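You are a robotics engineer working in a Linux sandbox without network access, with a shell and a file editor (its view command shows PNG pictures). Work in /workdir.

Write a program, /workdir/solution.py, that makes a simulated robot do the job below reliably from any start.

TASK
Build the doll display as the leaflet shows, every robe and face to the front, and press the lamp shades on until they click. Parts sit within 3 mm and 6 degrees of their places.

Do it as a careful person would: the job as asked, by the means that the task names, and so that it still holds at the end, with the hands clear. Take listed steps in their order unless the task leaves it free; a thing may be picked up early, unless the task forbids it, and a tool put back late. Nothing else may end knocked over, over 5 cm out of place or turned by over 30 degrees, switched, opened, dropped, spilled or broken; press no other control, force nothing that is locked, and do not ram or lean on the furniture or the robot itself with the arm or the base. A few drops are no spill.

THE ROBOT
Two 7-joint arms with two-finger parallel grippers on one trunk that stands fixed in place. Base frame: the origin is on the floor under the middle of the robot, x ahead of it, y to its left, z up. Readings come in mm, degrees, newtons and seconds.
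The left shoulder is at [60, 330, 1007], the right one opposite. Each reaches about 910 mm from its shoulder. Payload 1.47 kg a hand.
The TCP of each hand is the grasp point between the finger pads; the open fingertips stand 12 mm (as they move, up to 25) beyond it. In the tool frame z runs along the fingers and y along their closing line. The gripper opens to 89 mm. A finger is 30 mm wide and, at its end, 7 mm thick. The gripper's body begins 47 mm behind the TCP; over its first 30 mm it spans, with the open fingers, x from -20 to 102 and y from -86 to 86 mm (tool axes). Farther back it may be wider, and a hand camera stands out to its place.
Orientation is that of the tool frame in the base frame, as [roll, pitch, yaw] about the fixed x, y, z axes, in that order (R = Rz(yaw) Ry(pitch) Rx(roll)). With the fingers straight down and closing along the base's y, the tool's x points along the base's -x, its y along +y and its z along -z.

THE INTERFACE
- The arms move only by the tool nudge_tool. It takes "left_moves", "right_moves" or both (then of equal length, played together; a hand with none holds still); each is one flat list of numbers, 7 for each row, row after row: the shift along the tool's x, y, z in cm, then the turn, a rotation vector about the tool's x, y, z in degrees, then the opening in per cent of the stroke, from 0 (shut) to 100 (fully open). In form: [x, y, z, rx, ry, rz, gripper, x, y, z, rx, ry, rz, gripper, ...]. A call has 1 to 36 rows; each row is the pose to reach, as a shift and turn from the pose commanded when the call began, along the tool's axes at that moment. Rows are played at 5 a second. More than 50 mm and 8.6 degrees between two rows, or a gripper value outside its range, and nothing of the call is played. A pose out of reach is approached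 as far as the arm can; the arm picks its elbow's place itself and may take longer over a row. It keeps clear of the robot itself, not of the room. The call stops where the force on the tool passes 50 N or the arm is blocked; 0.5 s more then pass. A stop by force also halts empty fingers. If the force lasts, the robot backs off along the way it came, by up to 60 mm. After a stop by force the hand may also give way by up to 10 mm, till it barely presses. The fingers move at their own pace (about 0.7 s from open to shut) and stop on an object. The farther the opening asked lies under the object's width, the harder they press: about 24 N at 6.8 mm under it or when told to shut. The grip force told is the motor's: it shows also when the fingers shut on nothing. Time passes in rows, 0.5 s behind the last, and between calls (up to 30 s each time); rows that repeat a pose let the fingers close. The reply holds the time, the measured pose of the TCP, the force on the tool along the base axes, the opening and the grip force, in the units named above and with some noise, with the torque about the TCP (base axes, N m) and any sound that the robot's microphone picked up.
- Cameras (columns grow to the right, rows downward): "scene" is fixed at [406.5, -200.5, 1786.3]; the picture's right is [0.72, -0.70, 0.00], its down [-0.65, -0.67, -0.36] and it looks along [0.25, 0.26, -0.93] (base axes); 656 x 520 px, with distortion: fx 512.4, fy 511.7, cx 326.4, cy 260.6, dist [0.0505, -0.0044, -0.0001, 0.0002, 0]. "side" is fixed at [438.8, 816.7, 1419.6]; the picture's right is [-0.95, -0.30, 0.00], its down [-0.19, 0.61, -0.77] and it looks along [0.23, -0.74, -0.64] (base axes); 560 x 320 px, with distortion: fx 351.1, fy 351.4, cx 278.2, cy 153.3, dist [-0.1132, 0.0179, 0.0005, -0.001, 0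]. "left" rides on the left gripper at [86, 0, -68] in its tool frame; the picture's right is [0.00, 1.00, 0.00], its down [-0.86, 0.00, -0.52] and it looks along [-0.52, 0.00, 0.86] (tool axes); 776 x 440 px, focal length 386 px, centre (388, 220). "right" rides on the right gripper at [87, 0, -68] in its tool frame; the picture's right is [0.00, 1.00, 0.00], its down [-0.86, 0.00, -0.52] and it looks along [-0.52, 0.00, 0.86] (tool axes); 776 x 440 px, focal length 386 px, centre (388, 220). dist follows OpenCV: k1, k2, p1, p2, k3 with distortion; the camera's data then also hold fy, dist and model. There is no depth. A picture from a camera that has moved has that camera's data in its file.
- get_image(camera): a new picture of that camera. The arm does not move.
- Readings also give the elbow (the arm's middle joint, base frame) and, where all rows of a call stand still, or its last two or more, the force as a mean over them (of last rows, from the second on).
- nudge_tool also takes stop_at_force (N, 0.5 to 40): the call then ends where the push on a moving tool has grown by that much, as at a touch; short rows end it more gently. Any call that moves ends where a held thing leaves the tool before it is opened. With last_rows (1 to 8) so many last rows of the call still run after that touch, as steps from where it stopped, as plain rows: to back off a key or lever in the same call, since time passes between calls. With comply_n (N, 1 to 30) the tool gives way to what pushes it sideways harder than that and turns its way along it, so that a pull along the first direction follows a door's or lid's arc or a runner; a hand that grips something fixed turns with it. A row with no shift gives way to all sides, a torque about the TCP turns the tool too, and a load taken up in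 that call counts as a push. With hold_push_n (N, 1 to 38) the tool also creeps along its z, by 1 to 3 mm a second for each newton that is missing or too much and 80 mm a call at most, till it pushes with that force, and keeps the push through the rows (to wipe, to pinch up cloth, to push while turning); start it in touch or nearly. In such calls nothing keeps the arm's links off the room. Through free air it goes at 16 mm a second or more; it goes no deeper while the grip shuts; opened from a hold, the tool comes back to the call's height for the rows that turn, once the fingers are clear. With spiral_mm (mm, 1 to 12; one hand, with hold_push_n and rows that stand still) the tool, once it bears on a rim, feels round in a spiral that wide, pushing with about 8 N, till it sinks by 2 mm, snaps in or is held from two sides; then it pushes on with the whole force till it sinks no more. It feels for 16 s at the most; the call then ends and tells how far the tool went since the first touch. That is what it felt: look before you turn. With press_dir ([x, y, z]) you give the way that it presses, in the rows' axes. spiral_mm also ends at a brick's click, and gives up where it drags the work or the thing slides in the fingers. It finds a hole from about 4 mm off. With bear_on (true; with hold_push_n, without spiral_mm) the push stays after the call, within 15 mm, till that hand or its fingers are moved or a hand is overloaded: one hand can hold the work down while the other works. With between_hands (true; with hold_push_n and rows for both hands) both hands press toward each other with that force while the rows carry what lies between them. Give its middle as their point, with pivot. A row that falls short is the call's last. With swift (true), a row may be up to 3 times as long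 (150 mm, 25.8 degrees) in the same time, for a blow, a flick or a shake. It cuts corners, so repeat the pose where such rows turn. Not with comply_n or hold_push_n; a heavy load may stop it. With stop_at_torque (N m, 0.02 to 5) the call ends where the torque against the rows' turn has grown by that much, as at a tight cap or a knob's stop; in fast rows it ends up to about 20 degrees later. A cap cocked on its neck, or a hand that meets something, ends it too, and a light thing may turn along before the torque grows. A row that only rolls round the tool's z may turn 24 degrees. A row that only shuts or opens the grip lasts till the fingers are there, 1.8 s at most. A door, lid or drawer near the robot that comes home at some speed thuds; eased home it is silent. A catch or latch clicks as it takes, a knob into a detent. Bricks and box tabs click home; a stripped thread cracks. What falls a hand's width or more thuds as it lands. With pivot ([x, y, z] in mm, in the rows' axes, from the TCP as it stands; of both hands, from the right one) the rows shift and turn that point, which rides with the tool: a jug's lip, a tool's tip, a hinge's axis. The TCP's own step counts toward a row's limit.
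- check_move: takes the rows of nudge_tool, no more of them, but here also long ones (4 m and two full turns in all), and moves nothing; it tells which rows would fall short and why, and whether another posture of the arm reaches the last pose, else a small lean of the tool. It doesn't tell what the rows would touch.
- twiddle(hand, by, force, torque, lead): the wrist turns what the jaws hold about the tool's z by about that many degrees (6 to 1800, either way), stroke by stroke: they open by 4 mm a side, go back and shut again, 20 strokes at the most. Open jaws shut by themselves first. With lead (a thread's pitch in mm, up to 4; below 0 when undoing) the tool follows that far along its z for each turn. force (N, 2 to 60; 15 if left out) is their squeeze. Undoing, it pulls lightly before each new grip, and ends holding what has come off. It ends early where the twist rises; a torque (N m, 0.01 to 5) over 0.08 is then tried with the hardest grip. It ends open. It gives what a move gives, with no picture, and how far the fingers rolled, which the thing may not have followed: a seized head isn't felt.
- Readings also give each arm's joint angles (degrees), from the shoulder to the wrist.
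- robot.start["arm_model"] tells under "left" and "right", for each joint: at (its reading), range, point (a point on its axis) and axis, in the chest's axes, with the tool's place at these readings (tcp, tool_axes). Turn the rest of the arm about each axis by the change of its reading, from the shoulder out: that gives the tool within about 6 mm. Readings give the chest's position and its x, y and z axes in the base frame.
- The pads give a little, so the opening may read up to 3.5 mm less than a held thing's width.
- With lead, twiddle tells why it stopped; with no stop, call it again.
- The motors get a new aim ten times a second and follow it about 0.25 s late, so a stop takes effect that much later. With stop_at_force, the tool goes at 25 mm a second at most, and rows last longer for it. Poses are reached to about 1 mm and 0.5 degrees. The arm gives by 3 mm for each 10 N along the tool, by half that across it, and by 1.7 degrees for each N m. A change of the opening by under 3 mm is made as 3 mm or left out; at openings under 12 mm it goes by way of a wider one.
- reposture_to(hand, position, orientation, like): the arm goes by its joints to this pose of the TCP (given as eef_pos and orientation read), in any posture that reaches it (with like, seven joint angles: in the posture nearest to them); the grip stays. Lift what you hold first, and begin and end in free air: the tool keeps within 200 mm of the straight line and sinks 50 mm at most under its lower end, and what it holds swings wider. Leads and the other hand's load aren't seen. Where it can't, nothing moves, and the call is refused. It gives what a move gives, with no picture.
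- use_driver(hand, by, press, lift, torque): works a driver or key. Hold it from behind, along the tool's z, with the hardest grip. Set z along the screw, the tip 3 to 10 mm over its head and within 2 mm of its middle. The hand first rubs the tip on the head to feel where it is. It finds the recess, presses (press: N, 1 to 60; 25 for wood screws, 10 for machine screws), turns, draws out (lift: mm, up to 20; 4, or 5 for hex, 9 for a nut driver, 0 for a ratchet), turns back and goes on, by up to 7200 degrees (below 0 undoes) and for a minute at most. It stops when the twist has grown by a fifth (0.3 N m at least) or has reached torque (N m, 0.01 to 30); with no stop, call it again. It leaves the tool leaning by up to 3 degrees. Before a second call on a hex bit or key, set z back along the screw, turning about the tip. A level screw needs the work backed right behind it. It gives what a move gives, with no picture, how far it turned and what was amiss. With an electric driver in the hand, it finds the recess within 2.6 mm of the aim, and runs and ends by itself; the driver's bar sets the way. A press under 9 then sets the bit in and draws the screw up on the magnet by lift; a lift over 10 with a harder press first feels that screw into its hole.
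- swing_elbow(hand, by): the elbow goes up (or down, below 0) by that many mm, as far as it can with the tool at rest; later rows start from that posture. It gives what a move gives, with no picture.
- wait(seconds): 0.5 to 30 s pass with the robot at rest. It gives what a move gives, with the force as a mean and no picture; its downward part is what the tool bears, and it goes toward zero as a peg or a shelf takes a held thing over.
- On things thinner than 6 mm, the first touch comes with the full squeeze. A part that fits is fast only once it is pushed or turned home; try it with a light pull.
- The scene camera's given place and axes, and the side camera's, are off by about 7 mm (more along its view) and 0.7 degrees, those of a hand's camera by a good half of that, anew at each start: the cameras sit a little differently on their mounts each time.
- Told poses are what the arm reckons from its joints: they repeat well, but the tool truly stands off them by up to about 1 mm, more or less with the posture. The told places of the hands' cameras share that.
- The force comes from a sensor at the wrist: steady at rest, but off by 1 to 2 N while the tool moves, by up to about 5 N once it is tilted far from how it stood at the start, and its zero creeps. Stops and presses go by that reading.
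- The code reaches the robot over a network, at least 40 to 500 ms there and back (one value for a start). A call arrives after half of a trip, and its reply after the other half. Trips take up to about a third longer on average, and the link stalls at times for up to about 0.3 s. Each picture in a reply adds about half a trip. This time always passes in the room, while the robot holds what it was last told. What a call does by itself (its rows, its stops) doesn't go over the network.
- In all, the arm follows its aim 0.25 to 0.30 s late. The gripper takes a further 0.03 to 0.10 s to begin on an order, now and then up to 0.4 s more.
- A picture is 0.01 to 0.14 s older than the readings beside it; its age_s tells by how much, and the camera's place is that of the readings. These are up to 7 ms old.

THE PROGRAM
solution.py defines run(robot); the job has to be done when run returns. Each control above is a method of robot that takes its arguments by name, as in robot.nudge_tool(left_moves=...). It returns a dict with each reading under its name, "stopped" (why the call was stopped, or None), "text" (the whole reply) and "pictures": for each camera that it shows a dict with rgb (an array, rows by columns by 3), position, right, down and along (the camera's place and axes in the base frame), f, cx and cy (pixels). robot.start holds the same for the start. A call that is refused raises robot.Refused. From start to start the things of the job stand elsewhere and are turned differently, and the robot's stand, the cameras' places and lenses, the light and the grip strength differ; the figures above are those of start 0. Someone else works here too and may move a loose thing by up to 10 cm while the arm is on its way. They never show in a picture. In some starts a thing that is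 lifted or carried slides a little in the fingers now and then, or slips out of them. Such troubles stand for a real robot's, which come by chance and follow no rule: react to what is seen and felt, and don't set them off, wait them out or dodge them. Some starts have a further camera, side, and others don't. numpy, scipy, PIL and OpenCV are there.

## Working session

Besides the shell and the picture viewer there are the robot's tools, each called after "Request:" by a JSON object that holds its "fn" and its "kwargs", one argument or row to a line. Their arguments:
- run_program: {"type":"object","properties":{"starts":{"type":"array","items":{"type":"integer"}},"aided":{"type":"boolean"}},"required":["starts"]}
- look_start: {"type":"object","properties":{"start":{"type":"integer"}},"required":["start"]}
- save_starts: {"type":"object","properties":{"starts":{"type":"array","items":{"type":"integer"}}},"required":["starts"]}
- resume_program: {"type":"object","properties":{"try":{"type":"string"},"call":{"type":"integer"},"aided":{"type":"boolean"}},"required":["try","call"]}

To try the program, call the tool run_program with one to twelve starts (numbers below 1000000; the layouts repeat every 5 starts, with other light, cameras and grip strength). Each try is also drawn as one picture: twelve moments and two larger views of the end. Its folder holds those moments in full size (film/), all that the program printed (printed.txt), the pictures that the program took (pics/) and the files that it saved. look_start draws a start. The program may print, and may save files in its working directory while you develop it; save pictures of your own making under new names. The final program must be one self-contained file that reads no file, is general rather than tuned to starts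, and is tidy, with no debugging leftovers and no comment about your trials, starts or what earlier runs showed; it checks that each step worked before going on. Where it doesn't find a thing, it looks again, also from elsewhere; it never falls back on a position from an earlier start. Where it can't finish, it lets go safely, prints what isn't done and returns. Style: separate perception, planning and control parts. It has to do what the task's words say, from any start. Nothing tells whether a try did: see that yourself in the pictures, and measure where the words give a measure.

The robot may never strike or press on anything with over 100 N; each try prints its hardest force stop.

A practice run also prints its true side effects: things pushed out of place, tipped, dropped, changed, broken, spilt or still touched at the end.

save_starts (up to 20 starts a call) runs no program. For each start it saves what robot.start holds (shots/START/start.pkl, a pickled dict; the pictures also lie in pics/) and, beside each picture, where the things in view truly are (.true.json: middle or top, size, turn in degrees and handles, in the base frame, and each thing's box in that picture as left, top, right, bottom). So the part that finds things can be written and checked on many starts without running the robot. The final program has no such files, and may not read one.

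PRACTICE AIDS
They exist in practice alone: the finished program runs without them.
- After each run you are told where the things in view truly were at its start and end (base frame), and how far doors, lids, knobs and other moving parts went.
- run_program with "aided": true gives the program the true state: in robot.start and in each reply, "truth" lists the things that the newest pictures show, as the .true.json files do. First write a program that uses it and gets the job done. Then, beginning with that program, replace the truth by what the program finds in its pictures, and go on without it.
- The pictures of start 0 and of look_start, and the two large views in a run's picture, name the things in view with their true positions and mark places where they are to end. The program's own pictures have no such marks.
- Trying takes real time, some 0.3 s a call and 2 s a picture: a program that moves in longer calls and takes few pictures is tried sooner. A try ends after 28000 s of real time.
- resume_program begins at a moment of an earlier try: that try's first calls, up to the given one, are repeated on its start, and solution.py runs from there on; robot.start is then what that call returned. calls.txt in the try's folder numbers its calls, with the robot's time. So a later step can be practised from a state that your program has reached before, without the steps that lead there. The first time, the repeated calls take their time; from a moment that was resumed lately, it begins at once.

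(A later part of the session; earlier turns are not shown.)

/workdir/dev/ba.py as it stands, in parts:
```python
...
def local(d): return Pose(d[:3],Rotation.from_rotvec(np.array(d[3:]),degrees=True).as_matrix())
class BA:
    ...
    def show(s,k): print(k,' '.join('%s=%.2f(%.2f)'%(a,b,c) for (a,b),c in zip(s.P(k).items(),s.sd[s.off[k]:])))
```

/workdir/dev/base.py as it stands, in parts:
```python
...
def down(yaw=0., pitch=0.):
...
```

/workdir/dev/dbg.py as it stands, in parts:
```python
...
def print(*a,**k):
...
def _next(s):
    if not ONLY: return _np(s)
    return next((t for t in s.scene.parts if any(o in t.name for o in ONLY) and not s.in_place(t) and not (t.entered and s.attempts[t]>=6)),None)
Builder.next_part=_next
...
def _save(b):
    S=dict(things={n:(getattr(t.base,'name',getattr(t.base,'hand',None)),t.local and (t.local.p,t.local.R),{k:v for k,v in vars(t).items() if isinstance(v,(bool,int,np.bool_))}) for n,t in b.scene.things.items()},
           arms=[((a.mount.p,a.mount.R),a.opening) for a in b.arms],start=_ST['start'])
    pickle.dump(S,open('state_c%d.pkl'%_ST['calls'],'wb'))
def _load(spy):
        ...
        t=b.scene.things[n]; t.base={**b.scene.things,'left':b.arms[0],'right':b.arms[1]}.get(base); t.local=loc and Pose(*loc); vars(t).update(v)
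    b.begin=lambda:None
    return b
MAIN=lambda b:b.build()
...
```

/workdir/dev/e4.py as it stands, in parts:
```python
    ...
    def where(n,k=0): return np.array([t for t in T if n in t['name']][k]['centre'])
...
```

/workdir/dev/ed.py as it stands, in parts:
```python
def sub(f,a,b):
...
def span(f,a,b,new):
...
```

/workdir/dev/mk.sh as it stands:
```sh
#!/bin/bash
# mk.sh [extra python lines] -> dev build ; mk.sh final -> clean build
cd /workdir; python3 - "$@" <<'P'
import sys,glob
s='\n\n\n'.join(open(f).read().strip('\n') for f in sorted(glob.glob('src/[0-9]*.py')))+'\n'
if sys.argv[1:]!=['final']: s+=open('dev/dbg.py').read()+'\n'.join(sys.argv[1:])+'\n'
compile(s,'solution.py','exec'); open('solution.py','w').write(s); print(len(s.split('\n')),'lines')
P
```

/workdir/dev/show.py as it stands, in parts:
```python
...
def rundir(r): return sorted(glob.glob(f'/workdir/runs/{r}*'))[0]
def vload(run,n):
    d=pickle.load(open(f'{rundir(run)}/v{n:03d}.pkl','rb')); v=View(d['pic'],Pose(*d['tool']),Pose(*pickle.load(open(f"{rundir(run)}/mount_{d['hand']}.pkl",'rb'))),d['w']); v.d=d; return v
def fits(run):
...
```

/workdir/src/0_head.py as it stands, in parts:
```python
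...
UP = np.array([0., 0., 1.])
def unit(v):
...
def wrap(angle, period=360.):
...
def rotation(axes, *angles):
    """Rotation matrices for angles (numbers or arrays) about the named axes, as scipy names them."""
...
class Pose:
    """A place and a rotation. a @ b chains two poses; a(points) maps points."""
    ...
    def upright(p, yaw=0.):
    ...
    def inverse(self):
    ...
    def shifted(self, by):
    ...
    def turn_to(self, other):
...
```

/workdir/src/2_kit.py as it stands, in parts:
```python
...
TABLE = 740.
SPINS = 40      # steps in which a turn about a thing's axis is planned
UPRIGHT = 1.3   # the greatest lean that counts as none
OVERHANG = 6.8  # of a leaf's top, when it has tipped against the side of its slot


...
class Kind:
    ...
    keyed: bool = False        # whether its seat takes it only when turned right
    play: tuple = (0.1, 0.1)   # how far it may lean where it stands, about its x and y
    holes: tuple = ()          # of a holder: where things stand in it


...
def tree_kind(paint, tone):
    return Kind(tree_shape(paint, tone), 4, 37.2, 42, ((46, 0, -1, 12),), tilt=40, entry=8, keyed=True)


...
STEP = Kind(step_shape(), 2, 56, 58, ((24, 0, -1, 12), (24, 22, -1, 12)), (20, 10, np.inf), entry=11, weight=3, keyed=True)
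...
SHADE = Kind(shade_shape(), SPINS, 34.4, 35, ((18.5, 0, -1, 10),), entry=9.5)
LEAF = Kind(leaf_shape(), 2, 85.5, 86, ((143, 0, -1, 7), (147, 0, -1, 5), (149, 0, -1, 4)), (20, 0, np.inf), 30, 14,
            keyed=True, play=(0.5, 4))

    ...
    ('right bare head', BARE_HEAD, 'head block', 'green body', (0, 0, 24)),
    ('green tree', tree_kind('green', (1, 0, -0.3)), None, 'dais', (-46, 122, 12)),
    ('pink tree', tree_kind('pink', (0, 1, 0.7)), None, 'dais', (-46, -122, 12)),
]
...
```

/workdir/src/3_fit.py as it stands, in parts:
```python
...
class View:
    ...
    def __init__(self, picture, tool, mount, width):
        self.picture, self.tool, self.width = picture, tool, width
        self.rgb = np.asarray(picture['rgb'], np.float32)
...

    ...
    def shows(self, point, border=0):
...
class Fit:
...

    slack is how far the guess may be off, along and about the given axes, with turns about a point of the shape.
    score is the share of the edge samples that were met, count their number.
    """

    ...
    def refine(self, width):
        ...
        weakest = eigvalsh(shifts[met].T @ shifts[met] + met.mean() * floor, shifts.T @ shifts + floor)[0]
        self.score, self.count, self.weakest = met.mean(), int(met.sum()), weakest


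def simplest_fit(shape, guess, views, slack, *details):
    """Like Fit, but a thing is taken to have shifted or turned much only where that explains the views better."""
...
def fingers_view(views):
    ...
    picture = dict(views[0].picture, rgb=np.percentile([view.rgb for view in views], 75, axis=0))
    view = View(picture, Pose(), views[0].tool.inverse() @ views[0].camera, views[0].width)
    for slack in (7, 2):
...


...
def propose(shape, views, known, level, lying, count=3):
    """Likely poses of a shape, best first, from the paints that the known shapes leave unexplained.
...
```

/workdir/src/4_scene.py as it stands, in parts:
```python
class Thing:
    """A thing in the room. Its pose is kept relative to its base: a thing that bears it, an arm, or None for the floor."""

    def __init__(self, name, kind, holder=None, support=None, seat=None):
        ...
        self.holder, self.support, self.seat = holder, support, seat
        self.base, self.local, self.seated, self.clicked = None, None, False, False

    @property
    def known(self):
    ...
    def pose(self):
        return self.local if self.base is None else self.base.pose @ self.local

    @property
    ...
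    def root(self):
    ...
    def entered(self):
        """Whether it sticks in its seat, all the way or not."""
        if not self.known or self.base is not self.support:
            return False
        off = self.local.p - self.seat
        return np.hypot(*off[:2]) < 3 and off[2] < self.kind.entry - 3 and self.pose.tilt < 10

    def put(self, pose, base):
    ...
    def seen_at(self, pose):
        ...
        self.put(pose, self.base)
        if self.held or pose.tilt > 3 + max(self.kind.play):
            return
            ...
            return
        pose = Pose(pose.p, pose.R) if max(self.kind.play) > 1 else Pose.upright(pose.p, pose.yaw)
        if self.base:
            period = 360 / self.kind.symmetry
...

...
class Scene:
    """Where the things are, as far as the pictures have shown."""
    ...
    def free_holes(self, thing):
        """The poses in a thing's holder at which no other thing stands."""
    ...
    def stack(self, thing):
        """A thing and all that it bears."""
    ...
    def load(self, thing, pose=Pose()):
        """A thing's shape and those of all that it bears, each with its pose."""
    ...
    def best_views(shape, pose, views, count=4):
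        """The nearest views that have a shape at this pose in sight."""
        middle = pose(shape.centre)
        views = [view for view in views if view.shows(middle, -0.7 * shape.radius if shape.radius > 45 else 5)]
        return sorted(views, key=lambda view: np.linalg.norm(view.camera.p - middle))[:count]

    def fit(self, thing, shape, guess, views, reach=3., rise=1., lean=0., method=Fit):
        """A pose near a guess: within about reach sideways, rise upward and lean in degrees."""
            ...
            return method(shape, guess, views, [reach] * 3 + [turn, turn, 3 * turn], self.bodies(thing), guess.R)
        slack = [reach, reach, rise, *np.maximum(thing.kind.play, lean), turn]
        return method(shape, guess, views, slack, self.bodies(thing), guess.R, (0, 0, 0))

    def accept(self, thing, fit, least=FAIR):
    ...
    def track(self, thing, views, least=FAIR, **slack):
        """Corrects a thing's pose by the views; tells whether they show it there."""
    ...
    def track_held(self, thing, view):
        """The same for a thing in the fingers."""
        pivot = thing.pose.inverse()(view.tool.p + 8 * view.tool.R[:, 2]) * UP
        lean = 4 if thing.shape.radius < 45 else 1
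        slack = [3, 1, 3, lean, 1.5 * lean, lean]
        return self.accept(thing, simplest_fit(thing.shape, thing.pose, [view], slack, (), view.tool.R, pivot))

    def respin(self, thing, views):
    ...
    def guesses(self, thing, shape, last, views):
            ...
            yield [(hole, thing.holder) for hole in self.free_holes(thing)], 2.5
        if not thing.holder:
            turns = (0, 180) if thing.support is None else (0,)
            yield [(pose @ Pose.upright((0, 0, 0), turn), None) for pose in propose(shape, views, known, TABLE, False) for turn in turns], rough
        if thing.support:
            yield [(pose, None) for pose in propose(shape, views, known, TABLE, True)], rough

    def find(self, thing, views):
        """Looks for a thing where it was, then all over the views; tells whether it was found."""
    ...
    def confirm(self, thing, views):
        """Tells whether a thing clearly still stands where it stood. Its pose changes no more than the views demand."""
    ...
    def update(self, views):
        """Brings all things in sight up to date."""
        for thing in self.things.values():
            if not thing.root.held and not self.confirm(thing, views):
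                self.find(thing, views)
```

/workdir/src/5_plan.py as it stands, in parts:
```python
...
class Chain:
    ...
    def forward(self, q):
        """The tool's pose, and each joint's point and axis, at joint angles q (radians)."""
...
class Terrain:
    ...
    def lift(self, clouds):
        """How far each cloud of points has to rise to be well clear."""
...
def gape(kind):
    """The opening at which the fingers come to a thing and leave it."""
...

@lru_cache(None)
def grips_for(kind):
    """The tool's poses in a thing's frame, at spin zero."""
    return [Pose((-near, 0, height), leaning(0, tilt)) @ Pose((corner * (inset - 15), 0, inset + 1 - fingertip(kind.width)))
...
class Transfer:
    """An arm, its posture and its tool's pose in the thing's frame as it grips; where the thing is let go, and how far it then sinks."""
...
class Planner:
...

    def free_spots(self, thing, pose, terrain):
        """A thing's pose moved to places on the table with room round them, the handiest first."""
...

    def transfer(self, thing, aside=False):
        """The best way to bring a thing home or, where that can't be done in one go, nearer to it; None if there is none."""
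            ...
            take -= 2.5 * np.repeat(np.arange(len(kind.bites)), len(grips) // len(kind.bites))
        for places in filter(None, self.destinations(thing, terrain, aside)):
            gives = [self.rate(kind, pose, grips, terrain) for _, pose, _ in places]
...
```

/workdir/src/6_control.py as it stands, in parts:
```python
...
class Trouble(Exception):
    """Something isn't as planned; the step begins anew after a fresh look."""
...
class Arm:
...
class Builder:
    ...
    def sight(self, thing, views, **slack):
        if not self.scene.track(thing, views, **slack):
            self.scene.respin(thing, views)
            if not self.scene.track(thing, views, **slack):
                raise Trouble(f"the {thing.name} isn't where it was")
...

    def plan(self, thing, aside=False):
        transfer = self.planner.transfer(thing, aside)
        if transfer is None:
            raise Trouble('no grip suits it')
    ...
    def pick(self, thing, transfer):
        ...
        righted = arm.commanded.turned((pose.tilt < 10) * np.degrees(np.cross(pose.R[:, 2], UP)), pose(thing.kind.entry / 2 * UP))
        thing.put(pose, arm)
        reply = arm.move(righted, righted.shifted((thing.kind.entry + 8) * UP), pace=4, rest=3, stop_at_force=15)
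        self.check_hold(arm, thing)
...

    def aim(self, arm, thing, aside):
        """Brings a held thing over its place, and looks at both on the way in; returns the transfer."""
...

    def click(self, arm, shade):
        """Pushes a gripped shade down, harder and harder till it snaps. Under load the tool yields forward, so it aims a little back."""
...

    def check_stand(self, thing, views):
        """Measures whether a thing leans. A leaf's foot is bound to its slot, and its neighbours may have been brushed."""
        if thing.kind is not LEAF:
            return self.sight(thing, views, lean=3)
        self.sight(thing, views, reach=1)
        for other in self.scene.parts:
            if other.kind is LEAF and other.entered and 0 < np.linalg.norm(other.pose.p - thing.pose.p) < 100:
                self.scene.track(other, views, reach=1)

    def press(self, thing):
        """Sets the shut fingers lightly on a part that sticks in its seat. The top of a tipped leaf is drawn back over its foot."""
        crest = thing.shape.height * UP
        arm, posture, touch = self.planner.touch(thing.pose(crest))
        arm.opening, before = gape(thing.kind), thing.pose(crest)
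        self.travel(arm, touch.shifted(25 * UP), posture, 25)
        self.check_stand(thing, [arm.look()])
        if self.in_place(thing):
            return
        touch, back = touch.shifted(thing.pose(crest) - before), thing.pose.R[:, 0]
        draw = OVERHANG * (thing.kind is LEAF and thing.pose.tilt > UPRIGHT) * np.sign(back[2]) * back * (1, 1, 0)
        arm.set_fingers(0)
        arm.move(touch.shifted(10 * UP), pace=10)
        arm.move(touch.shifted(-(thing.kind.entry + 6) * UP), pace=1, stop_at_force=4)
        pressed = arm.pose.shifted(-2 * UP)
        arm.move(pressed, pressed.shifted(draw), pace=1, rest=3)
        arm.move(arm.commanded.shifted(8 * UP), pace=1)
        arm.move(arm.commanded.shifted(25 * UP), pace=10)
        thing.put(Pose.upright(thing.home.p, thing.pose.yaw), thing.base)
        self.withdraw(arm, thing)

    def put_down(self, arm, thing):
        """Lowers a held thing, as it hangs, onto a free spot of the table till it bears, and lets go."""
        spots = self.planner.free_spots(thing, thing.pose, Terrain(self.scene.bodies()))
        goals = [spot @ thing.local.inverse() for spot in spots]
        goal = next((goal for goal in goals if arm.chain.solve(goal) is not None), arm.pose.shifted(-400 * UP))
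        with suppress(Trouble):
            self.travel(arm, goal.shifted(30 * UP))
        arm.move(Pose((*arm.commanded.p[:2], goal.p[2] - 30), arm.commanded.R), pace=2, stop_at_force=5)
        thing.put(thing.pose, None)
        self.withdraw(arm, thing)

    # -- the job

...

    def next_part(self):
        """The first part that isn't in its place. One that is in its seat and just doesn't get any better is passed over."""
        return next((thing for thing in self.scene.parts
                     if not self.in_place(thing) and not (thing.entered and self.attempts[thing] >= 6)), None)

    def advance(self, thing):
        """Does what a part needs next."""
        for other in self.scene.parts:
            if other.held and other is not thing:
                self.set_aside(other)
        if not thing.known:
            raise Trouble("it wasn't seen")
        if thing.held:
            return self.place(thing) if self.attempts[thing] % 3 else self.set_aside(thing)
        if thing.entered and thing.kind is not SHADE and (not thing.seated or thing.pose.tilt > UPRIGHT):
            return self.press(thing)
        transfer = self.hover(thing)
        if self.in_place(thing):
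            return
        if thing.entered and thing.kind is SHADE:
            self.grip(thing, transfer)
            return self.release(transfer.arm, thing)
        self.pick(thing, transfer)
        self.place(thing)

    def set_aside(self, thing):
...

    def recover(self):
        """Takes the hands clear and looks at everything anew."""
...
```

```bash
cd /workdir && cat dev/ed.py && cat > /tmp/e1.py <<'E'
exec(open('/workdir/dev/ed.py').read())
# --- kit
sub('2_kit','UPRIGHT = 1.3   #','UPRIGHT = 1.7   #')
sub('2_kit',"OVERHANG = 6.8  # of a leaf's top, when it has tipped against the side of its slot\n","")
sub('2_kit',"    play: tuple = (0.1, 0.1)   # how far it may lean where it stands, about its x and y\n","    play: float = 0            # how far it may tip forward or back where it stands\n")
sub('2_kit',"play=(0.5, 4))","play=4)")
sub('2_kit',"tilt=40, entry=8, keyed=True","tilt=40, entry=6, keyed=True")
sub('2_kit',"(-46, 122, 12)","(-46, 122, 14)")
sub('2_kit',"(-46, -122, 12)","(-46, -122, 14)")
# --- fit
sub('3_fit',"self.picture, self.tool, self.width = picture, tool, width","self.picture, self.tool, self.mount, self.width = picture, tool, mount, width")
sub('3_fit',"""        self.score, self.count, self.weakest = met.mean(), int(met.sum()), weakest""","""        self.score, self.count = min(met.mean(), weakest + 0.35), int(met.sum())""")
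sub('3_fit',"""    score is the share of the edge samples that were met, count their number.""","""    count is the number of edge samples that were met. score is their share, or less if few of them fix one direction.""")
sub('3_fit',"views[0].tool.inverse() @ views[0].camera, views[0].width","views[0].mount, views[0].width")
# --- scene
sub('4_scene',"""        self.base, self.local, self.seated, self.clicked = None, None, False, False
""","""        self.base, self.local, self.seated, self.clicked = None, None, False, False
        self.origin = None  # the base and the pose on it from which it was last lifted
""")
sub('4_scene',"""        if not self.known or self.base is not self.support:
            return False
        off = self.local.p - self.seat
        return np.hypot(*off[:2]) < 3 and off[2] < self.kind.entry - 3 and self.pose.tilt < 10
""","""        if not (self.known and self.support and self.base is self.support):
            return False
        off = self.local.p - self.seat
        return np.hypot(*off[:2]) < 3 and off[2] < self.kind.entry - 3 and self.pose.tilt < 10

    @property
    def done(self):
        fast = self.clicked or self.kind is not SHADE
        return self.entered and self.seated and fast and abs(self.turn) < 3 and self.pose.tilt < UPRIGHT
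""")
sub('4_scene',"pose.tilt > 3 + max(self.kind.play)","pose.tilt > 3 + self.kind.play")
sub('4_scene',"        pose = Pose(pose.p, pose.R) if max(self.kind.play) > 1 else Pose.upright(pose.p, pose.yaw)\n",
"        tip = np.clip(-np.degrees(pose.R[2, 0]), -self.kind.play, self.kind.play)\n        pose = Pose(pose.p, rotation('ZY', pose.yaw, tip))\n")
sub('4_scene','''        """The nearest views that have a shape at this pose in sight."""
        middle = pose(shape.centre)
        views = [view for view in views if view.shows(middle, -0.7 * shape.radius if shape.radius > 45 else 5)]
        return sorted(views, key=lambda view: np.linalg.norm(view.camera.p - middle))[:count]
''','''        """The nearest views that have a shape at this pose in sight, all from the same hand."""
        middle = pose(shape.centre)
        views = [view for view in views if view.shows(middle, -0.7 * shape.radius if shape.radius > 45 else 5)]
        views.sort(key=lambda view: np.linalg.norm(view.camera.p - middle))
        mount = max((view.mount for view in views), key=[view.mount for view in views[:count]].count, default=None)
        return [view for view in views if view.mount is mount][:count]
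''')
sub('4_scene',"        slack = [reach, reach, rise, *np.maximum(thing.kind.play, lean), turn]\n","        slack = [reach, reach, rise, lean, max(lean, thing.kind.play), turn]\n")
sub('4_scene',"reach=3., rise=1., lean=0., method=Fit","reach=3., rise=1., lean=0.05, method=Fit")
sub('4_scene','''        """The same for a thing in the fingers."""
''','''        """The same for a thing in the fingers. It may slide down in them, but it can't come nearer to the camera."""
''')
sub('4_scene',"""        return self.accept(thing, simplest_fit(thing.shape, thing.pose, [view], slack, (), view.tool.R, pivot))
""","""        before = thing.pose(pivot)
        shown = self.accept(thing, simplest_fit(thing.shape, thing.pose, [view], slack, (), view.tool.R, pivot))
        away = unit(before - view.camera.p)
        thing.put(thing.pose.shifted(max(0, (before - thing.pose(pivot)) @ away) * away), thing.base)
        return shown
""")
span('4_scene',"        if not thing.holder:\n            turns","        if thing.support:\n            yield [(pose, None) for pose in propose(shape, views, known, TABLE, True)]",
"""        if not thing.holder:
            variants = [Pose.upright((0, 0, 0), 180)] if thing.support is None else [Pose((0, y, 0)) for y in (-25, 25) if thing.kind is STEP]
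            yield [(pose @ variant, None) for pose in propose(shape, views, known, TABLE, False) for variant in [Pose()] + variants], rough
""")
sub('4_scene','''        """Brings all things in sight up to date."""
        for thing in self.things.values():
            if not thing.root.held and not self.confirm(thing, views):''','''        """Brings the things in sight up to date, but for the parts that are done."""
        for thing in self.things.values():
            if not (thing.root.held or thing.done or self.confirm(thing, views)):''')
E
python3 /tmp/e1.py && sed -n '/def guesses/,/def find/p' src/4_scene.py; cat src/0_head.py | sed -n '15,80p'
```

```text
def sub(f,a,b):
    import glob
    f=glob.glob(f'/workdir/src/{f}*')[0] if isinstance(f,int) else f
    s=open(f).read(); assert s.count(a)==1,(f,a,s.count(a)); open(f,'w').write(s.replace(a,b))
def span(f,a,b,new):
    import glob
    f=glob.glob(f'/workdir/src/{f}*')[0] if isinstance(f,int) else f
    s=open(f).read(); assert s.count(a)==1,(f,a,s.count(a)); i=s.index(a); j=s.index(b,i) if b else len(s); open(f,'w').write(s[:i]+new+s[j:])
from scipy.ndimage import gaussian_filter1d, maximum_filter1d
from scipy.spatial import ConvexHull
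from scipy.spatial.transform import Rotation

# ------------------------------------------------------------------------------------------------ geometry

UP = np.array([0., 0., 1.])


def unit(v):
    v = np.asarray(v, float)
    return v / np.maximum(np.linalg.norm(v, axis=-1, keepdims=True), 1e-9)


def wrap(angle, period=360.):
    return (angle + period / 2) % period - period / 2


def rotation(axes, *angles):
    """Rotation matrices for angles (numbers or arrays) about the named axes, as scipy names them."""
    return Rotation.from_euler(axes, np.stack(np.broadcast_arrays(*angles), axis=-1), degrees=True).as_matrix()


class Pose:
    """A place and a rotation. a @ b chains two poses; a(points) maps points."""

    def __init__(self, p=(0, 0, 0), R=None):
        self.p = np.array(p, float)
        self.R = np.eye(3) if R is None else np.array(R, float)

    @staticmethod
    def upright(p, yaw=0.):
        return Pose(p, rotation('xyz', 0, 0, yaw))

    def __matmul__(self, other):
        return Pose(self(other.p), self.R @ other.R)

    def __call__(self, points):
        return np.asarray(points, float) @ self.R.T + self.p

    def inverse(self):
        return Pose(-self.R.T @ self.p, self.R.T)

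    def shifted(self, by):
        return Pose(self.p + by, self.R)

    def turned(self, rotvec, about):
        """This pose after a turn (a rotation vector in the outer axes) about a point."""
        turn = Rotation.from_rotvec(np.array(rotvec, float), degrees=True).as_matrix()
        return Pose(about + turn @ (self.p - about), turn @ self.R)

    def turn_to(self, other):
        return Rotation.from_matrix(other.R @ self.R.T).as_rotvec(degrees=True)

    def toward(self, other, share):
        return self.turned(share * self.turn_to(other), self.p).shifted(share * (other.p - self.p))

    @property
    def yaw(self):
        return np.degrees(np.arctan2(self.R[1, 0] - self.R[0, 1], self.R[0, 0] + self.R[1, 1]))

    @property
    def tilt(self):
        return np.degrees(np.arccos(np.clip(self.R[2, 2], -1, 1)))

Traceback (most recent call last):
  File "/tmp/e1.py", line 3, in <module>
    sub('2_kit','UPRIGHT = 1.3   #','UPRIGHT = 1.7   #')
    ~~~^^^^^^^^^^^^^^^^^^^^^^^^^^^^^^^^^^^^^^^^^^^^^^^^^
  File "<string>", line 4, in sub
FileNotFoundError: [Errno 2] No such file or directory: '2_kit'
```

```bash
cd /workdir && sed -i -E "s/\('([0-9])_[a-z]+',/(\1,/" /tmp/e1.py && python3 /tmp/e1.py && cat > /tmp/e2.py <<'E'
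exec(open('/workdir/dev/ed.py').read())
sub(4,"class Thing:\n",'''def located(base, local):
    """The pose in the room of one that is given relative to a base."""
    return local if base is None else base.pose @ local


class Thing:
''')
sub(4,"        return self.local if self.base is None else self.base.pose @ self.local\n","        return located(self.base, self.local)\n")
sub(5,"        return self.local if self.base is None else self.base.pose @ self.local\n","        return located(self.base, self.local)\n")
span(5,"    def free_spots(","    def transfer(",'''    def free_spots(self, thing, terrain):
        """Upright poses for a thing at places on the table with room round them, the handiest first."""
        home, start = thing.home, located(*thing.origin) if thing.held else thing.pose
        points, normals, _ = thing.shape.spots
        footprint = np.r_[points, points + 25 * normals] @ home.R.T * (1, 1, 0) + 12.5 * UP
        spots = [np.array([x, y, TABLE]) for x in range(560, 760, 30) for y in range(-420, 520, 30)]
        spots = [spot for spot in spots if terrain.lift(spot + footprint) < 0]
        spots.sort(key=lambda spot: np.hypot(2 * (spot[0] - 580), spot[1] - (home.p[1] + start.p[1]) / 2))
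        return [Pose(spot, home.R) for spot in spots]

    def destinations(self, thing, terrain):
        """Groups of places for a thing, as (base, pose, cost of each turn about its axis), the better groups first.

        Where the fingers have no room at its home, it may be let go part of the way in; a leaf between two others then leans
        forward. Failing that, it goes to where it can be gripped anew.
        """
        turns, kind, home = np.abs(wrap(np.arange(SPINS), SPINS)), thing.kind, thing.home
        right = np.where(np.arange(SPINS) % (SPINS // kind.symmetry) == 0, 0, np.inf)
        yield [(thing.support, home, right)]
        if kind is LEAF:
            yield [(thing.support, home @ Pose((0.3, 0, 7), rotation('xyz', 0, -lean, 0)), right + lean) for lean in (3, 4, 5)]
        else:
            yield [(thing.support, home.shifted(height * UP), right + 2 * height) for height in (2, kind.entry / 2)]
        places = [] if kind.keyed else [(thing.support, home, 0.5 * turns)]
        if thing.holder:
            places += [(thing.holder, Pose.upright(hole.p, hole.yaw if kind.keyed else home.yaw), right if kind.keyed else 0.5 * turns)
                       for hole in self.scene.free_holes(thing)]
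        else:
            places += [(None, spot, 0.5 * turns) for spot in self.free_spots(thing, terrain)[:9:3]]
        yield places

''')
sub(5,"def transfer(self, thing, aside=False):","def transfer(self, thing):")
sub(5,"self.destinations(thing, terrain, aside)","self.destinations(thing, terrain)")
# --- control
sub(6,'''            if not self.scene.track(thing, views, **slack):
                raise Trouble(f"the {thing.name} isn't where it was")''','''            if not self.scene.track(thing, views, **slack):
                thing.seated = False
                raise Trouble(f"the {thing.name} isn't where it was")''')
sub(6,'''    def plan(self, thing, aside=False):
        transfer = self.planner.transfer(thing, aside)
''','''    def plan(self, thing, back=False):
        transfer = Transfer(thing.base, None, thing.local.inverse(), *thing.origin, 0) if back else self.planner.transfer(thing)
''')
sub(6,"        thing.put(pose, arm)\n        reply","        thing.origin = base, thing.local\n        thing.put(pose, arm)\n        reply")
span(6,"    def aim(","    def click(",'''    def aim(self, arm, thing, back):
        """Brings a held thing over its place, and looks at both on the way in; returns the transfer."""
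        transfer, views = self.plan(thing, back), []
        for _ in range(5):
            below = thing.kind.entry - transfer.sink + 6
            goal = (transfer.target @ transfer.grip).shifted(below * UP)
            self.travel(arm, goal if views else goal.shifted(-40 * unit(goal.R[:, 0] * (1, 1, 0))), below=below)
            if views:
                arm.move(goal, pace=5, stop_at_force=3)
            views.append(self.sight_held(arm, thing))
            if transfer.base:
                self.sight(transfer.base, views)
            transfer = self.plan(thing, back)
            way = goal.inverse() @ (transfer.target @ transfer.grip).shifted((thing.kind.entry - transfer.sink + 6) * UP)
            distance = np.linalg.norm(way.p) + np.linalg.norm(Pose().turn_to(way))
            if distance > 40:
                views = []
            elif distance < 6 and len(views) > 1:
                return transfer
        raise Trouble("it can't be lined up with its place")

    def place(self, thing, back=False):
        """Carries a held thing to its place, or back, and sets it down. Where it meets a rim, it tries again close by."""
        arm = thing.base
        self.sight_held(arm, thing)
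        for offset in self.PROBES:
            transfer = self.aim(arm, thing, back)
            if self.insert(arm, thing, (transfer.target @ transfer.grip).shifted(offset), transfer.sink):
                break
        else:
            raise Trouble("it didn't go in")
        self.check_hold(arm, thing)
        thing.put(thing.pose.shifted(-transfer.sink * UP), transfer.base)
        self.release(arm, thing)

    def insert(self, arm, thing, goal, sink):
        """Lowers the tool till the held thing bears or may sink; tells whether it has entered its seat, and rises again if not."""
        entry = thing.kind.entry - sink
        arm.move(Pose((*goal.p[:2], arm.commanded.p[2]), goal.R), goal.shifted((entry + 4) * UP), pace=3)
        arm.move(goal.shifted(-12 * UP) if sink < 1 else goal, pace=1.2, stop_at_force=6)
        if arm.pose.p[2] < goal.p[2] + entry - min(4, entry / 2):
            return True
        arm.move(arm.pose.shifted(8 * UP), pace=4)
        return False

''')
span(6,"    def check_stand(","    # -- the job",'''    def check_stand(self, thing, views):
        """Measures whether a thing leans. A leaf's foot is bound to its slot, and its neighbours may have been brushed."""
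        if thing.kind is not LEAF or thing.base is None:
            return self.sight(thing, views, lean=3)
        self.sight(thing, views, reach=0.5, rise=0.05)
        for other in self.scene.parts:
            if other.kind is LEAF and other.entered and 0 < np.linalg.norm(other.pose.p - thing.pose.p) < 100:
                self.scene.track(other, views, reach=0.2, rise=0.05)

    def touch_up(self, thing):
        """With the shut fingers, pushes the top of a tipped leaf back over its foot, or presses a part that sticks lightly home."""
        upper = max(self.scene.stack(thing), key=lambda part: part.top)
        crest, aimed = upper.shape.height * UP, upper.home(upper.shape.height * UP)
        arm, posture, touch = self.planner.touch(aimed)
        arm.opening = gape(upper.kind)
        self.travel(arm, touch.shifted(30 * UP), posture, 30)
        self.check_stand(thing, [arm.look()])
        if thing.done:
            return
        arm.set_fingers(0)
        if thing.kind is LEAF and thing.seated:
            overhang = (thing.pose(crest) - thing.home(crest)) * (1, 1, 0)
            end = touch.shifted(thing.home(crest) - aimed + 8 * unit(overhang) - 4 * UP)
            start = end.shifted(overhang + 4 * unit(overhang))
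            arm.move(start.shifted(30 * UP), start, pace=5, stop_at_force=4)
            arm.move(end, end, start, pace=0.8, stop_at_force=4)
        else:
            touch = touch.shifted(upper.pose(crest) - aimed)
            arm.move(touch.shifted(25 * UP), touch.shifted(-(thing.kind.entry + 6) * UP), pace=1.5, stop_at_force=4)
        arm.move(arm.commanded.shifted(30 * UP), pace=5)
        thing.put(Pose.upright(thing.home.p, thing.pose.yaw), thing.base)
        self.withdraw(arm, thing)

    def put_back(self, thing):
        """Returns a held thing to where it was taken from; by feel alone if it can't be done by sight."""
        with suppress(Trouble):
            self.place(thing, back=True)
        if thing.held:
            arm, transfer = thing.base, self.plan(thing, back=True)
            goal = transfer.target @ transfer.grip
            self.travel(arm, goal.shifted(30 * UP))
            arm.move(goal.shifted(-15 * UP), pace=1.5, stop_at_force=5)
            thing.put(thing.pose, transfer.base)
            self.withdraw(arm, thing)

''')
span(6,"    @staticmethod\n    def in_place","    def recover(",'''    def next_part(self):
        """The first part that isn't done. One that is in its seat and just doesn't get any better is passed over."""
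        return next((thing for thing in self.scene.parts if not thing.done and not (thing.entered and self.attempts[thing] >= 6)), None)

    def advance(self, thing):
        """Does what a part needs next."""
        for other in self.scene.parts:
            if other.held and other is not thing:
                self.put_back(other)
        if not thing.known:
            raise Trouble("it wasn't seen")
        if thing.held:
            return self.place(thing) if self.attempts[thing] % 3 else self.put_back(thing)
        if thing.entered and thing.kind is not SHADE and (not thing.seated or thing.pose.tilt > UPRIGHT):
            return self.touch_up(thing)
        transfer = self.hover(thing)
        if thing.done:
            return
        if thing.entered and thing.kind is SHADE:
            self.grip(thing, transfer)
            return self.release(transfer.arm, thing)
        self.pick(thing, transfer)
        self.place(thing)

''')
sub(6,"                    self.set_aside(thing)\n            if not self.in_place(thing):","                    self.put_back(thing)\n            if not thing.done:")
sub('/workdir/dev/dbg.py',"not s.in_place(t)","not t.done")
sub('/workdir/dev/dbg.py',"for n,t in b.scene.things.items()},\n","for n,t in b.scene.things.items()},\n           origins={n:(getattr(t.origin[0],'name',None),t.origin[1].p,t.origin[1].R) for n,t in b.scene.things.items() if t.origin},\n")
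sub('/workdir/dev/dbg.py',"    b.begin=lambda:None\n","    for n,(base,p,R) in S.get('origins',{}).items(): b.scene.things[n].origin=b.scene.things.get(base),Pose(p,R)\n    b.begin=lambda:None\n")
E
python3 /tmp/e2.py; grep -n "in_place\|aside\|OVERHANG\|put_down\|\.press(" src/*.py; dev/mk.sh "LIMIT=4"; cat dev/t4.py
```

```text
1889 lines
# survey on saved tours; compare with truth
__name__='x'; exec(open('/workdir/dev/show.py').read())
def truth_of(V):
    L=[]
    for v in V:
        T=v.d['truth']; T=T.get('things') if isinstance(T,dict) else T
        L+=T or []
    return L
for run in sys.argv[1:]:
    V=[vload(run,n) for n in range(1,13)]; sc=Scene(); t0=time.time(); T=truth_of(V); M={}
    _m=sc.merit
    def merit(thing,*a): r=_m(thing,*a); M.setdefault(thing.name,[]).append(r[0]); return r
    sc.merit=merit; out=[]
    for t in sc.things.values():
        ok=sc.find(t,V)
        if not ok: out.append(t.name+' MISSING'); continue
        key={'hatted':'hatted','crowned':'crowned'}.get(t.name.split()[0],t.name.split()[-1]); c=t.pose(t.shape.centre)
        L=[x for x in T if key in x['name'] and np.linalg.norm(np.array(x['centre'])-c)<25]
        if L:
            d=np.linalg.norm(np.array(L[0]['centre'][:2])-c[:2]); y=0 if t.kind.symmetry==SPINS else wrap(L[0]['yaw']+90-t.pose.yaw,360/t.kind.symmetry)
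            if d>(5 if t.kind is LEAF else 2) or abs(y)>6 or not t.seated: out.append('%s d%.1f yaw%.0f %s'%(t.name,d,y,t.seated))
    low=sorted((max(v),k) for k,v in M.items())[:3]; second=max((sorted(v)[-2],k) for k,v in M.items() if len(v)>1 and not sc.things[k].holder and k not in('left shade','dais'))
    print(run,'%.0fs'%(time.time()-t0),out,' low:',['%s %.2f'%(k,v) for v,k in low],'2nd %.2f %s'%second,flush=True)
```

```bash
cd /workdir && python3 - <<'E'
exec(open('/workdir/dev/ed.py').read())
sub(6,"arm.move(end, end, start, pace=0.8, stop_at_force=4)","arm.move(end, pace=0.8, rest=3, stop_at_force=4)")
E
dev/mk.sh "LIMIT=4"; export OMP_NUM_THREADS=1; (python3 dev/t4.py 032_start36 028_start20 028_start21 028_start22 028_start23 032_start38 032_start39 > /tmp/o1 2>&1 & python3 dev/t4.py 028_start24 028_start25 028_start26 028_start27 028_start28 028_start29 032_start41 > /tmp/o2 2>&1; wait); cat /tmp/o1 /tmp/o2
```

```text
1889 lines
032_start36 36s ['blue body d0.2 yaw26 True', 'purple body MISSING', 'left bare head d1.1 yaw17 True', 'right bare head d1.8 yaw-14 True']  low: ['purple body 0.58', 'pink body 0.62', 'blue body 0.72'] 2nd 0.97 stem block
028_start20 34s ['hatted head d0.9 yaw-179 False', 'pink body MISSING', 'left bare head d1.0 yaw17 True', 'right bare head d0.9 yaw-14 True']  low: ['pink body 0.54', 'right bare head 0.76', 'left bare head 0.76'] 2nd 0.97 stem block
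028_start21 36s ['purple body d0.3 yaw-31 True', 'left bare head d0.6 yaw18 True', 'right bare head d1.2 yaw-15 True']  low: ['right shade 0.70', 'green tree 0.76', 'crowned head 0.76'] 2nd 0.96 stem block
028_start22 34s ['left bare head d1.3 yaw17 True', 'right bare head d2.8 yaw-131 False']  low: ['green tree 0.73', 'hatted head 0.75', 'rack 0.77'] 2nd 0.99 stem block
028_start23 36s ['purple body MISSING', 'pink body MISSING', 'yellow body d0.6 yaw30 True', 'left bare head d0.4 yaw18 True', 'right bare head d0.1 yaw-14 True']  low: ['purple body 0.34', 'pink body 0.57', 'crowned head 0.77'] 2nd 0.99 stem block
032_start38 40s ['purple body MISSING', 'yellow body d0.4 yaw30 True', 'left bare head d1.0 yaw17 True', 'right bare head d0.6 yaw-14 True', 'pink tree MISSING']  low: ['purple body 0.22', 'pink tree 0.60', 'pink body 0.61'] 2nd 0.99 stem block
032_start39 40s ['purple body MISSING', 'pink body MISSING', 'left bare head d0.5 yaw-15 False', 'right bare head d0.3 yaw-14 True']  low: ['pink body 0.59', 'purple body 0.60', 'hatted head 0.70'] 2nd 0.96 stem block
028_start24 39s ['purple body MISSING', 'left bare head d1.5 yaw18 True', 'right bare head d1.7 yaw75 False']  low: ['purple body 0.55', 'pink body 0.65', 'left stem 0.77'] 2nd 0.96 stem block
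028_start25 33s ['left bare head d1.4 yaw16 True', 'right bare head d1.3 yaw-11 True']  low: ['pink body 0.62', 'pink tree 0.78', 'hatted head 0.79'] 2nd 0.97 stem block
028_start26 39s ['blue body d1.2 yaw111 True', 'purple body d0.7 yaw-47 True', 'right stem MISSING', 'left bare head d0.5 yaw17 True', 'right bare head d0.6 yaw-13 True']  low: ['right stem 0.59', 'pink tree 0.63', 'pink body 0.65'] 2nd 0.96 stem block
028_start27 37s ['crowned head d1.0 yaw7 True', 'left bare head d1.0 yaw-13 False', 'right bare head d0.9 yaw-12 True']  low: ['left bare head 0.68', 'right bare head 0.69', 'hatted head 0.70'] 2nd 1.00 stem block
028_start28 37s ['left bare head d0.2 yaw18 True', 'right bare head d0.6 yaw-14 True']  low: ['pink tree 0.65', 'left bare head 0.75', 'crowned head 0.75'] 2nd 1.00 stem block
028_start29 41s ['purple body MISSING', 'pink body MISSING', 'left bare head d1.0 yaw18 True', 'right bare head MISSING']  low: ['pink body 0.49', 'right bare head 0.56', 'purple body 0.57'] 2nd 0.97 step
032_start41 33s ['purple body d0.1 yaw-33 True', 'left bare head d0.5 yaw18 True', 'right bare head d1.1 yaw-15 True']  low: ['crowned head 0.70', 'left bare head 0.71', 'hatted head 0.72'] 2nd 0.97 stem block
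```

```bash
cd /workdir && cat dev/lib2.py | head -12; cat > dev/t6.py <<'E'
# t6 run name : find one thing verbosely
__name__='x'; exec(open('/workdir/dev/show.py').read())
run=sys.argv[1]; V=[vload(run,n) for n in range(1,13)]
M={}
for v in V: v.mount=M.setdefault(v.d['hand'],v.mount)
sc=Scene(); _f=sc.fit
def fit(thing,shape,guess,views,*a,**k):
    r=_f(thing,shape,guess,views,*a,**k)
    if thing.name in sys.argv[2:]: print(thing.name,[v.picture['n'] for v in views],guess.p.round(),r.pose.p.round(1),round(r.pose.yaw),round(r.pose.tilt),'%.2f'%r.score,r.count,sum(len(o.points) for o,_ in r.outlines))
    return r
sc.fit=fit
for t in sc.things.values():
    sc.find(t,V)
    if t.name==sys.argv[-1]: break
E
OMP_NUM_THREADS=1 python3 dev/t6.py 032_start38 "purple body"
```

```text
import glob, pickle, json, sys, time, os
for f in sorted(glob.glob('/workdir/src/[0-9]*.py')): exec(open(f).read())
np.set_printoptions(precision=2,suppress=True,linewidth=170)
_s=open('/workdir/dev/devlib.py').read()
exec(_s[_s.index('RUNS='):_s.index("exec(open('/workdir/dev/kitp.py')")])
def mounts(f='/workdir/dev/m_cam.pkl'): return {k:Pose(*v) for k,v in pickle.load(open(f,'rb')).items()}
def getview(run,tag,M=None):
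    d=load(run,tag); h='r' if tag[0]=='r' else 'l'
    return View(d['pic'],told(d['pic'])@NOM.inverse(),NOM if M is None else M[run[0],h],d['w'])
purple body [12, 9, 10, 8] [ 597. -246.  740.] [ 594.9 -248.   740.5] 43 0 0.86 213 248
purple body [12, 9, 10, 8] [ 595. -248.  741.] [ 594.8 -248.   740.9] -3 0 0.98 242 247
```

```bash
cd /workdir && python3 - <<'E'
exec(open('/workdir/dev/ed.py').read())
sub('/workdir/dev/show.py',"""Pose(*pickle.load(open(f"{rundir(run)}/mount_{d['hand']}.pkl",'rb'))),d['w'])""","""_mount(run,d['hand']),d['w'])""")
sub('/workdir/dev/show.py',"def vload(","""@lru_cache(None)
def _mount(run,h): return Pose(*pickle.load(open(f"{rundir(run)}/mount_{h}.pkl",'rb')))
def vload(""")
sub('/workdir/dev/t4.py',"abs(y)>6 or","(abs(y)>6 and 'head' not in t.name) or")
E
export OMP_NUM_THREADS=1; (python3 dev/t4.py 032_start36 028_start20 028_start21 028_start22 028_start23 032_start38 032_start39 > /tmp/o1 2>&1 & python3 dev/t4.py 028_start24 028_start25 028_start26 028_start27 028_start28 028_start29 032_start41 > /tmp/o2 2>&1; wait); cat /tmp/o1 /tmp/o2
```

```text
032_start36 47s []  low: ['right bare head 0.70', 'left bare head 0.77', 'hatted head 0.78'] 2nd 0.97 stem block
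028_start20 43s []  low: ['left bare head 0.80', 'head block 0.81', 'right bare head 0.83'] 2nd 0.97 stem block
028_start21 45s []  low: ['pink tree 0.80', 'rack 0.82', 'hatted head 0.83'] 2nd 0.97 stem block
028_start22 46s []  low: ['green tree 0.77', 'rack 0.79', 'left leaf 0.83'] 2nd 0.98 stem block
028_start23 45s []  low: ['pink tree 0.83', 'hatted head 0.83', 'rack 0.83'] 2nd 0.97 stem block
032_start38 48s ['step MISSING']  low: ['step 0.60', 'dais 0.65', 'rack 0.69'] 2nd 0.81 stem block
032_start39 46s []  low: ['left bare head 0.77', 'hatted head 0.78', 'middle bare head 0.80'] 2nd 0.96 stem block
028_start24 44s []  low: ['rack 0.82', 'left leaf 0.84', 'middle leaf 0.85'] 2nd 0.95 stem block
028_start25 43s []  low: ['rack 0.82', 'left leaf 0.84', 'middle leaf 0.84'] 2nd 0.96 stem block
028_start26 46s []  low: ['hatted head 0.82', 'rack 0.82', 'pink tree 0.85'] 2nd 0.96 stem block
028_start27 46s []  low: ['left bare head 0.76', 'green tree 0.77', 'rack 0.80'] 2nd 0.99 stem block
028_start28 45s []  low: ['hatted head 0.81', 'head block 0.82', 'pink tree 0.85'] 2nd 0.99 stem block
028_start29 46s []  low: ['middle leaf 0.79', 'rack 0.79', 'head block 0.80'] 2nd 0.96 stem block
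032_start41 46s []  low: ['rack 0.79', 'head block 0.82', 'hatted head 0.82'] 2nd 0.96 stem block
```

```bash
cd /workdir && grep -h mount runs/032_start*/log.txt | cut -c18-100 | paste - - ; OMP_NUM_THREADS=1 python3 dev/t6.py 032_start38 dais rack step; python3 - <<'E'
import pickle
for r in (38,39):
    d=pickle.load(open(f'/workdir/runs/032_start{r}/v001.pkl','rb')); print({k:v for k,v in d['pic'].items() if k!='rgb'})
E
```

```text
 mount [ 87.9  -5.7 -71.1] [-31.   -0.2  89.8]	 mount [ 86.8   0.9 -66.7] [-31.3   0.   90.3]
 mount [ 95.1  -0.9 -62.9] [-31.3   0.2  90.2]	 mount [ 87.4   3.6 -68.2] [-30.9   0.2  89.7]
 mount [ 82.1   2.2 -66.9] [-31.1  -0.2  89.8]	 mount [ 84.1   1.3 -70.2] [-31.2  -0.1  90. ]
 mount [ 83.5  -2.3 -64.4] [-31.2  -0.3  89.7]	 mount [ 85.8   1.5 -64.2] [-31.3   0.3  89.9]
 mount [ 92.3  -0.6 -74.3] [-31.4   0.   89.8]	 mount [ 83.6   2.  -64. ] [-31.4  -0.5  89.9]
 mount [ 82.   -2.  -63.3] [-30.7   0.   89.9]	 mount [ 89.4  -3.  -66.3] [-31.1  -0.2  89.6]
 mount [ 81.3  -0.  -64. ] [-31.3   0.3  90. ]	 mount [ 85.3  -6.  -65. ] [-31.2  -0.1  90. ]
 mount [ 84.2  -1.3 -69. ] [-31.6  -0.2  89.9]	 mount [ 85.    2.7 -67.5] [-31.1   0.   90. ]
dais [5, 6, 4, 2] [728.  61. 739.] [727.6  58.  740. ] -2 0 0.65 641 986
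dais [5, 6, 4, 2] [728.  58. 740.] [727.6  58.  740.2] -2 0 0.65 641 986
dais [5, 6, 4, 2] [728.  61. 739.] [718.7  58.2 739.8] 178 0 0.23 235 1015
dais [5, 6, 4, 2] [719.  58. 740.] [714.5  58.6 740.5] 177 0 0.16 160 1024
dais [5, 6, 4, 2] [728.  98. 739.] [729.3  99.1 740.1] -2 0 0.37 364 972
dais [5, 6, 4, 2] [729.  99. 740.] [729.3  99.1 740.2] -2 0 0.38 370 974
dais [5, 6, 4, 2] [728.  98. 739.] [720.4  99.7 738.4] 178 0 0.16 155 997
dais [5, 6, 4, 2] [720. 100. 738.] [720.3  99.8 737.8] 178 0 0.15 147 999
dais [5, 6, 4, 2] [754.  81. 739.] [744.8  71.8 739.6] 14 0 0.08 77 993
dais [5, 6, 4, 2] [745.  72. 740.] [743.2  73.6 740.4] 15 0 0.08 85 1023
dais [5, 6, 4, 2] [754.  81. 739.] [742.   77.5 739.8] -158 0 0.06 62 1085
dais [5, 6, 4, 2] [742.  78. 740.] [742.3  69.8 739.6] -159 0 0.06 61 1075
rack [2, 1, 6, 3] [753. 309. 740.] [744.7 310.6 739.4] -13 0 0.68 1209 1785
rack [2, 1, 6, 3] [745. 311. 739.] [744.8 310.7 739.4] -13 0 0.69 1230 1783
rack [2, 1, 6, 3] [753. 309. 740.] [747.5 322.9 739.8] 167 0 0.49 882 1796
rack [2, 1, 6, 3] [748. 323. 740.] [747.6 323.  739.6] 167 0 0.51 923 1808
rack [2, 1, 3, 6] [769. 342. 740.] [768.5 329.7 740.1] 14 0 0.17 275 1651
rack [2, 1, 3, 6] [768. 330. 740.] [767.8 329.6 740.9] 15 0 0.18 297 1633
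rack [2, 1, 3, 6] [769. 342. 740.] [761.6 337.5 740.1] -171 0 0.19 310 1657
rack [2, 1, 3, 6] [762. 337. 740.] [761.6 337.7 740.6] -170 0 0.20 327 1650
rack [2, 1, 6, 3] [789. 309. 740.] [811.2 307.  739.3] 6 0 0.12 169 1400
rack [2, 1, 6, 3] [811. 307. 739.] [811.7 306.5 739.2] 5 0 0.12 168 1403
rack [2, 1, 6, 3] [789. 309. 740.] [780.4 311.6 739.4] -178 0 0.14 215 1580
rack [2, 1, 6, 3] [780. 312. 739.] [779.7 311.6 739.6] -179 0 0.13 209 1583
step [6, 5, 4, 3] [591.  77. 740.] [591.3  73.6 740.1] 0 0 0.59 247 416
step [6, 5, 4, 3] [591.  74. 740.] [591.3  73.6 740.2] 0 0 0.59 246 415
step [6, 5, 4, 3] [591.  52. 740.] [591.3  73.6 740.1] 0 0 0.59 246 415
step [6, 5, 4, 3] [591.  74. 740.] [591.3  73.6 740.2] 0 0 0.59 246 415
step [6, 5, 4, 3] [591. 102. 740.] [591.3  73.6 740. ] 0 0 0.60 250 416
step [6, 5, 4, 3] [591.  74. 740.] [591.3  73.6 740.2] 0 0 0.59 246 415
step [6, 5, 4, 3] [590. 114. 740.] [591.  102.7 740.7] 0 0 0.37 151 410
step [6, 5, 4, 3] [591. 103. 741.] [590.5 102.3 742.1] 0 0 0.41 181 412
step [6, 5, 4, 3] [590.  89. 740.] [591.2  73.6 740.1] 0 0 0.59 244 415
step [6, 5, 4, 3] [591.  74. 740.] [591.2  73.6 740.2] 0 0 0.60 247 415
step [6, 5, 4, 3] [590. 139. 740.] [590.3 141.2 741.7] 0 0 0.41 169 414
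step [6, 5, 4, 3] [590. 141. 742.] [590.2 141.3 742.5] 0 0 0.39 160 413
step [6, 5, 4, 3] [590. 156. 740.] [590.7 158.7 741.5] 0 0 0.34 134 400
step [6, 5, 4, 3] [591. 159. 742.] [590.2 159.3 742.7] 0 0 0.35 140 400
step [6, 5, 4, 3] [590. 131. 740.] [590.5 141.  741.6] 0 0 0.39 161 414
step [6, 5, 4, 3] [591. 141. 742.] [590.2 141.3 742.5] 0 0 0.39 161 414
step [6, 5, 4, 3] [591. 181. 740.] [590.5 170.2 741.9] 0 0 0.31 123 402
step [6, 5, 4, 3] [591. 170. 742.] [590.1 170.5 742.8] 0 0 0.32 127 399
step [6, 5, 4, 3] [586.  78. 793.] [609.8  75.6 817.8] 38 167 0.38 82 216
step [6, 5, 4, 3] [610.  76. 818.] [609.6  75.4 817. ] 45 167 0.39 63 163
step [6, 5, 4, 3] [590.  38. 793.] [592.6  56.  792.3] -177 179 0.47 47 100
step [6, 5, 4, 3] [593.  56. 792.] [592.6  57.3 792.3] 168 179 0.36 47 129
step [6, 5, 4, 3] [568. 122. 769.] [570.9 123.2 781.2] 0 58 0.38 166 439
step [6, 5, 4, 3] [571. 123. 781.] [570.9 120.4 781. ] 0 58 0.38 167 436
{'position': array([ 591.6,  401. , 1140.3]), 'right': array([-3.3e-03, -1.0e+00, -7.0e-04]), 'down': array([-1.0e+00,  3.3e-03, -9.0e-04]), 'along': array([ 9.e-04,  7.e-04, -1.e+00]), 'f': 386.1, 'cx': 388.0, 'cy': 220.0, 'age_s': 0.108, 'n': 1}
{'position': array([ 593.6,  399.9, 1140.3]), 'right': array([-0.0027, -1.    ,  0.0059]), 'down': array([-1.    ,  0.0027,  0.0016]), 'along': array([-0.0016, -0.0059, -1.    ]), 'f': 386.1, 'cx': 388.0, 'cy': 220.0, 'age_s': 0.136, 'n': 1}
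```

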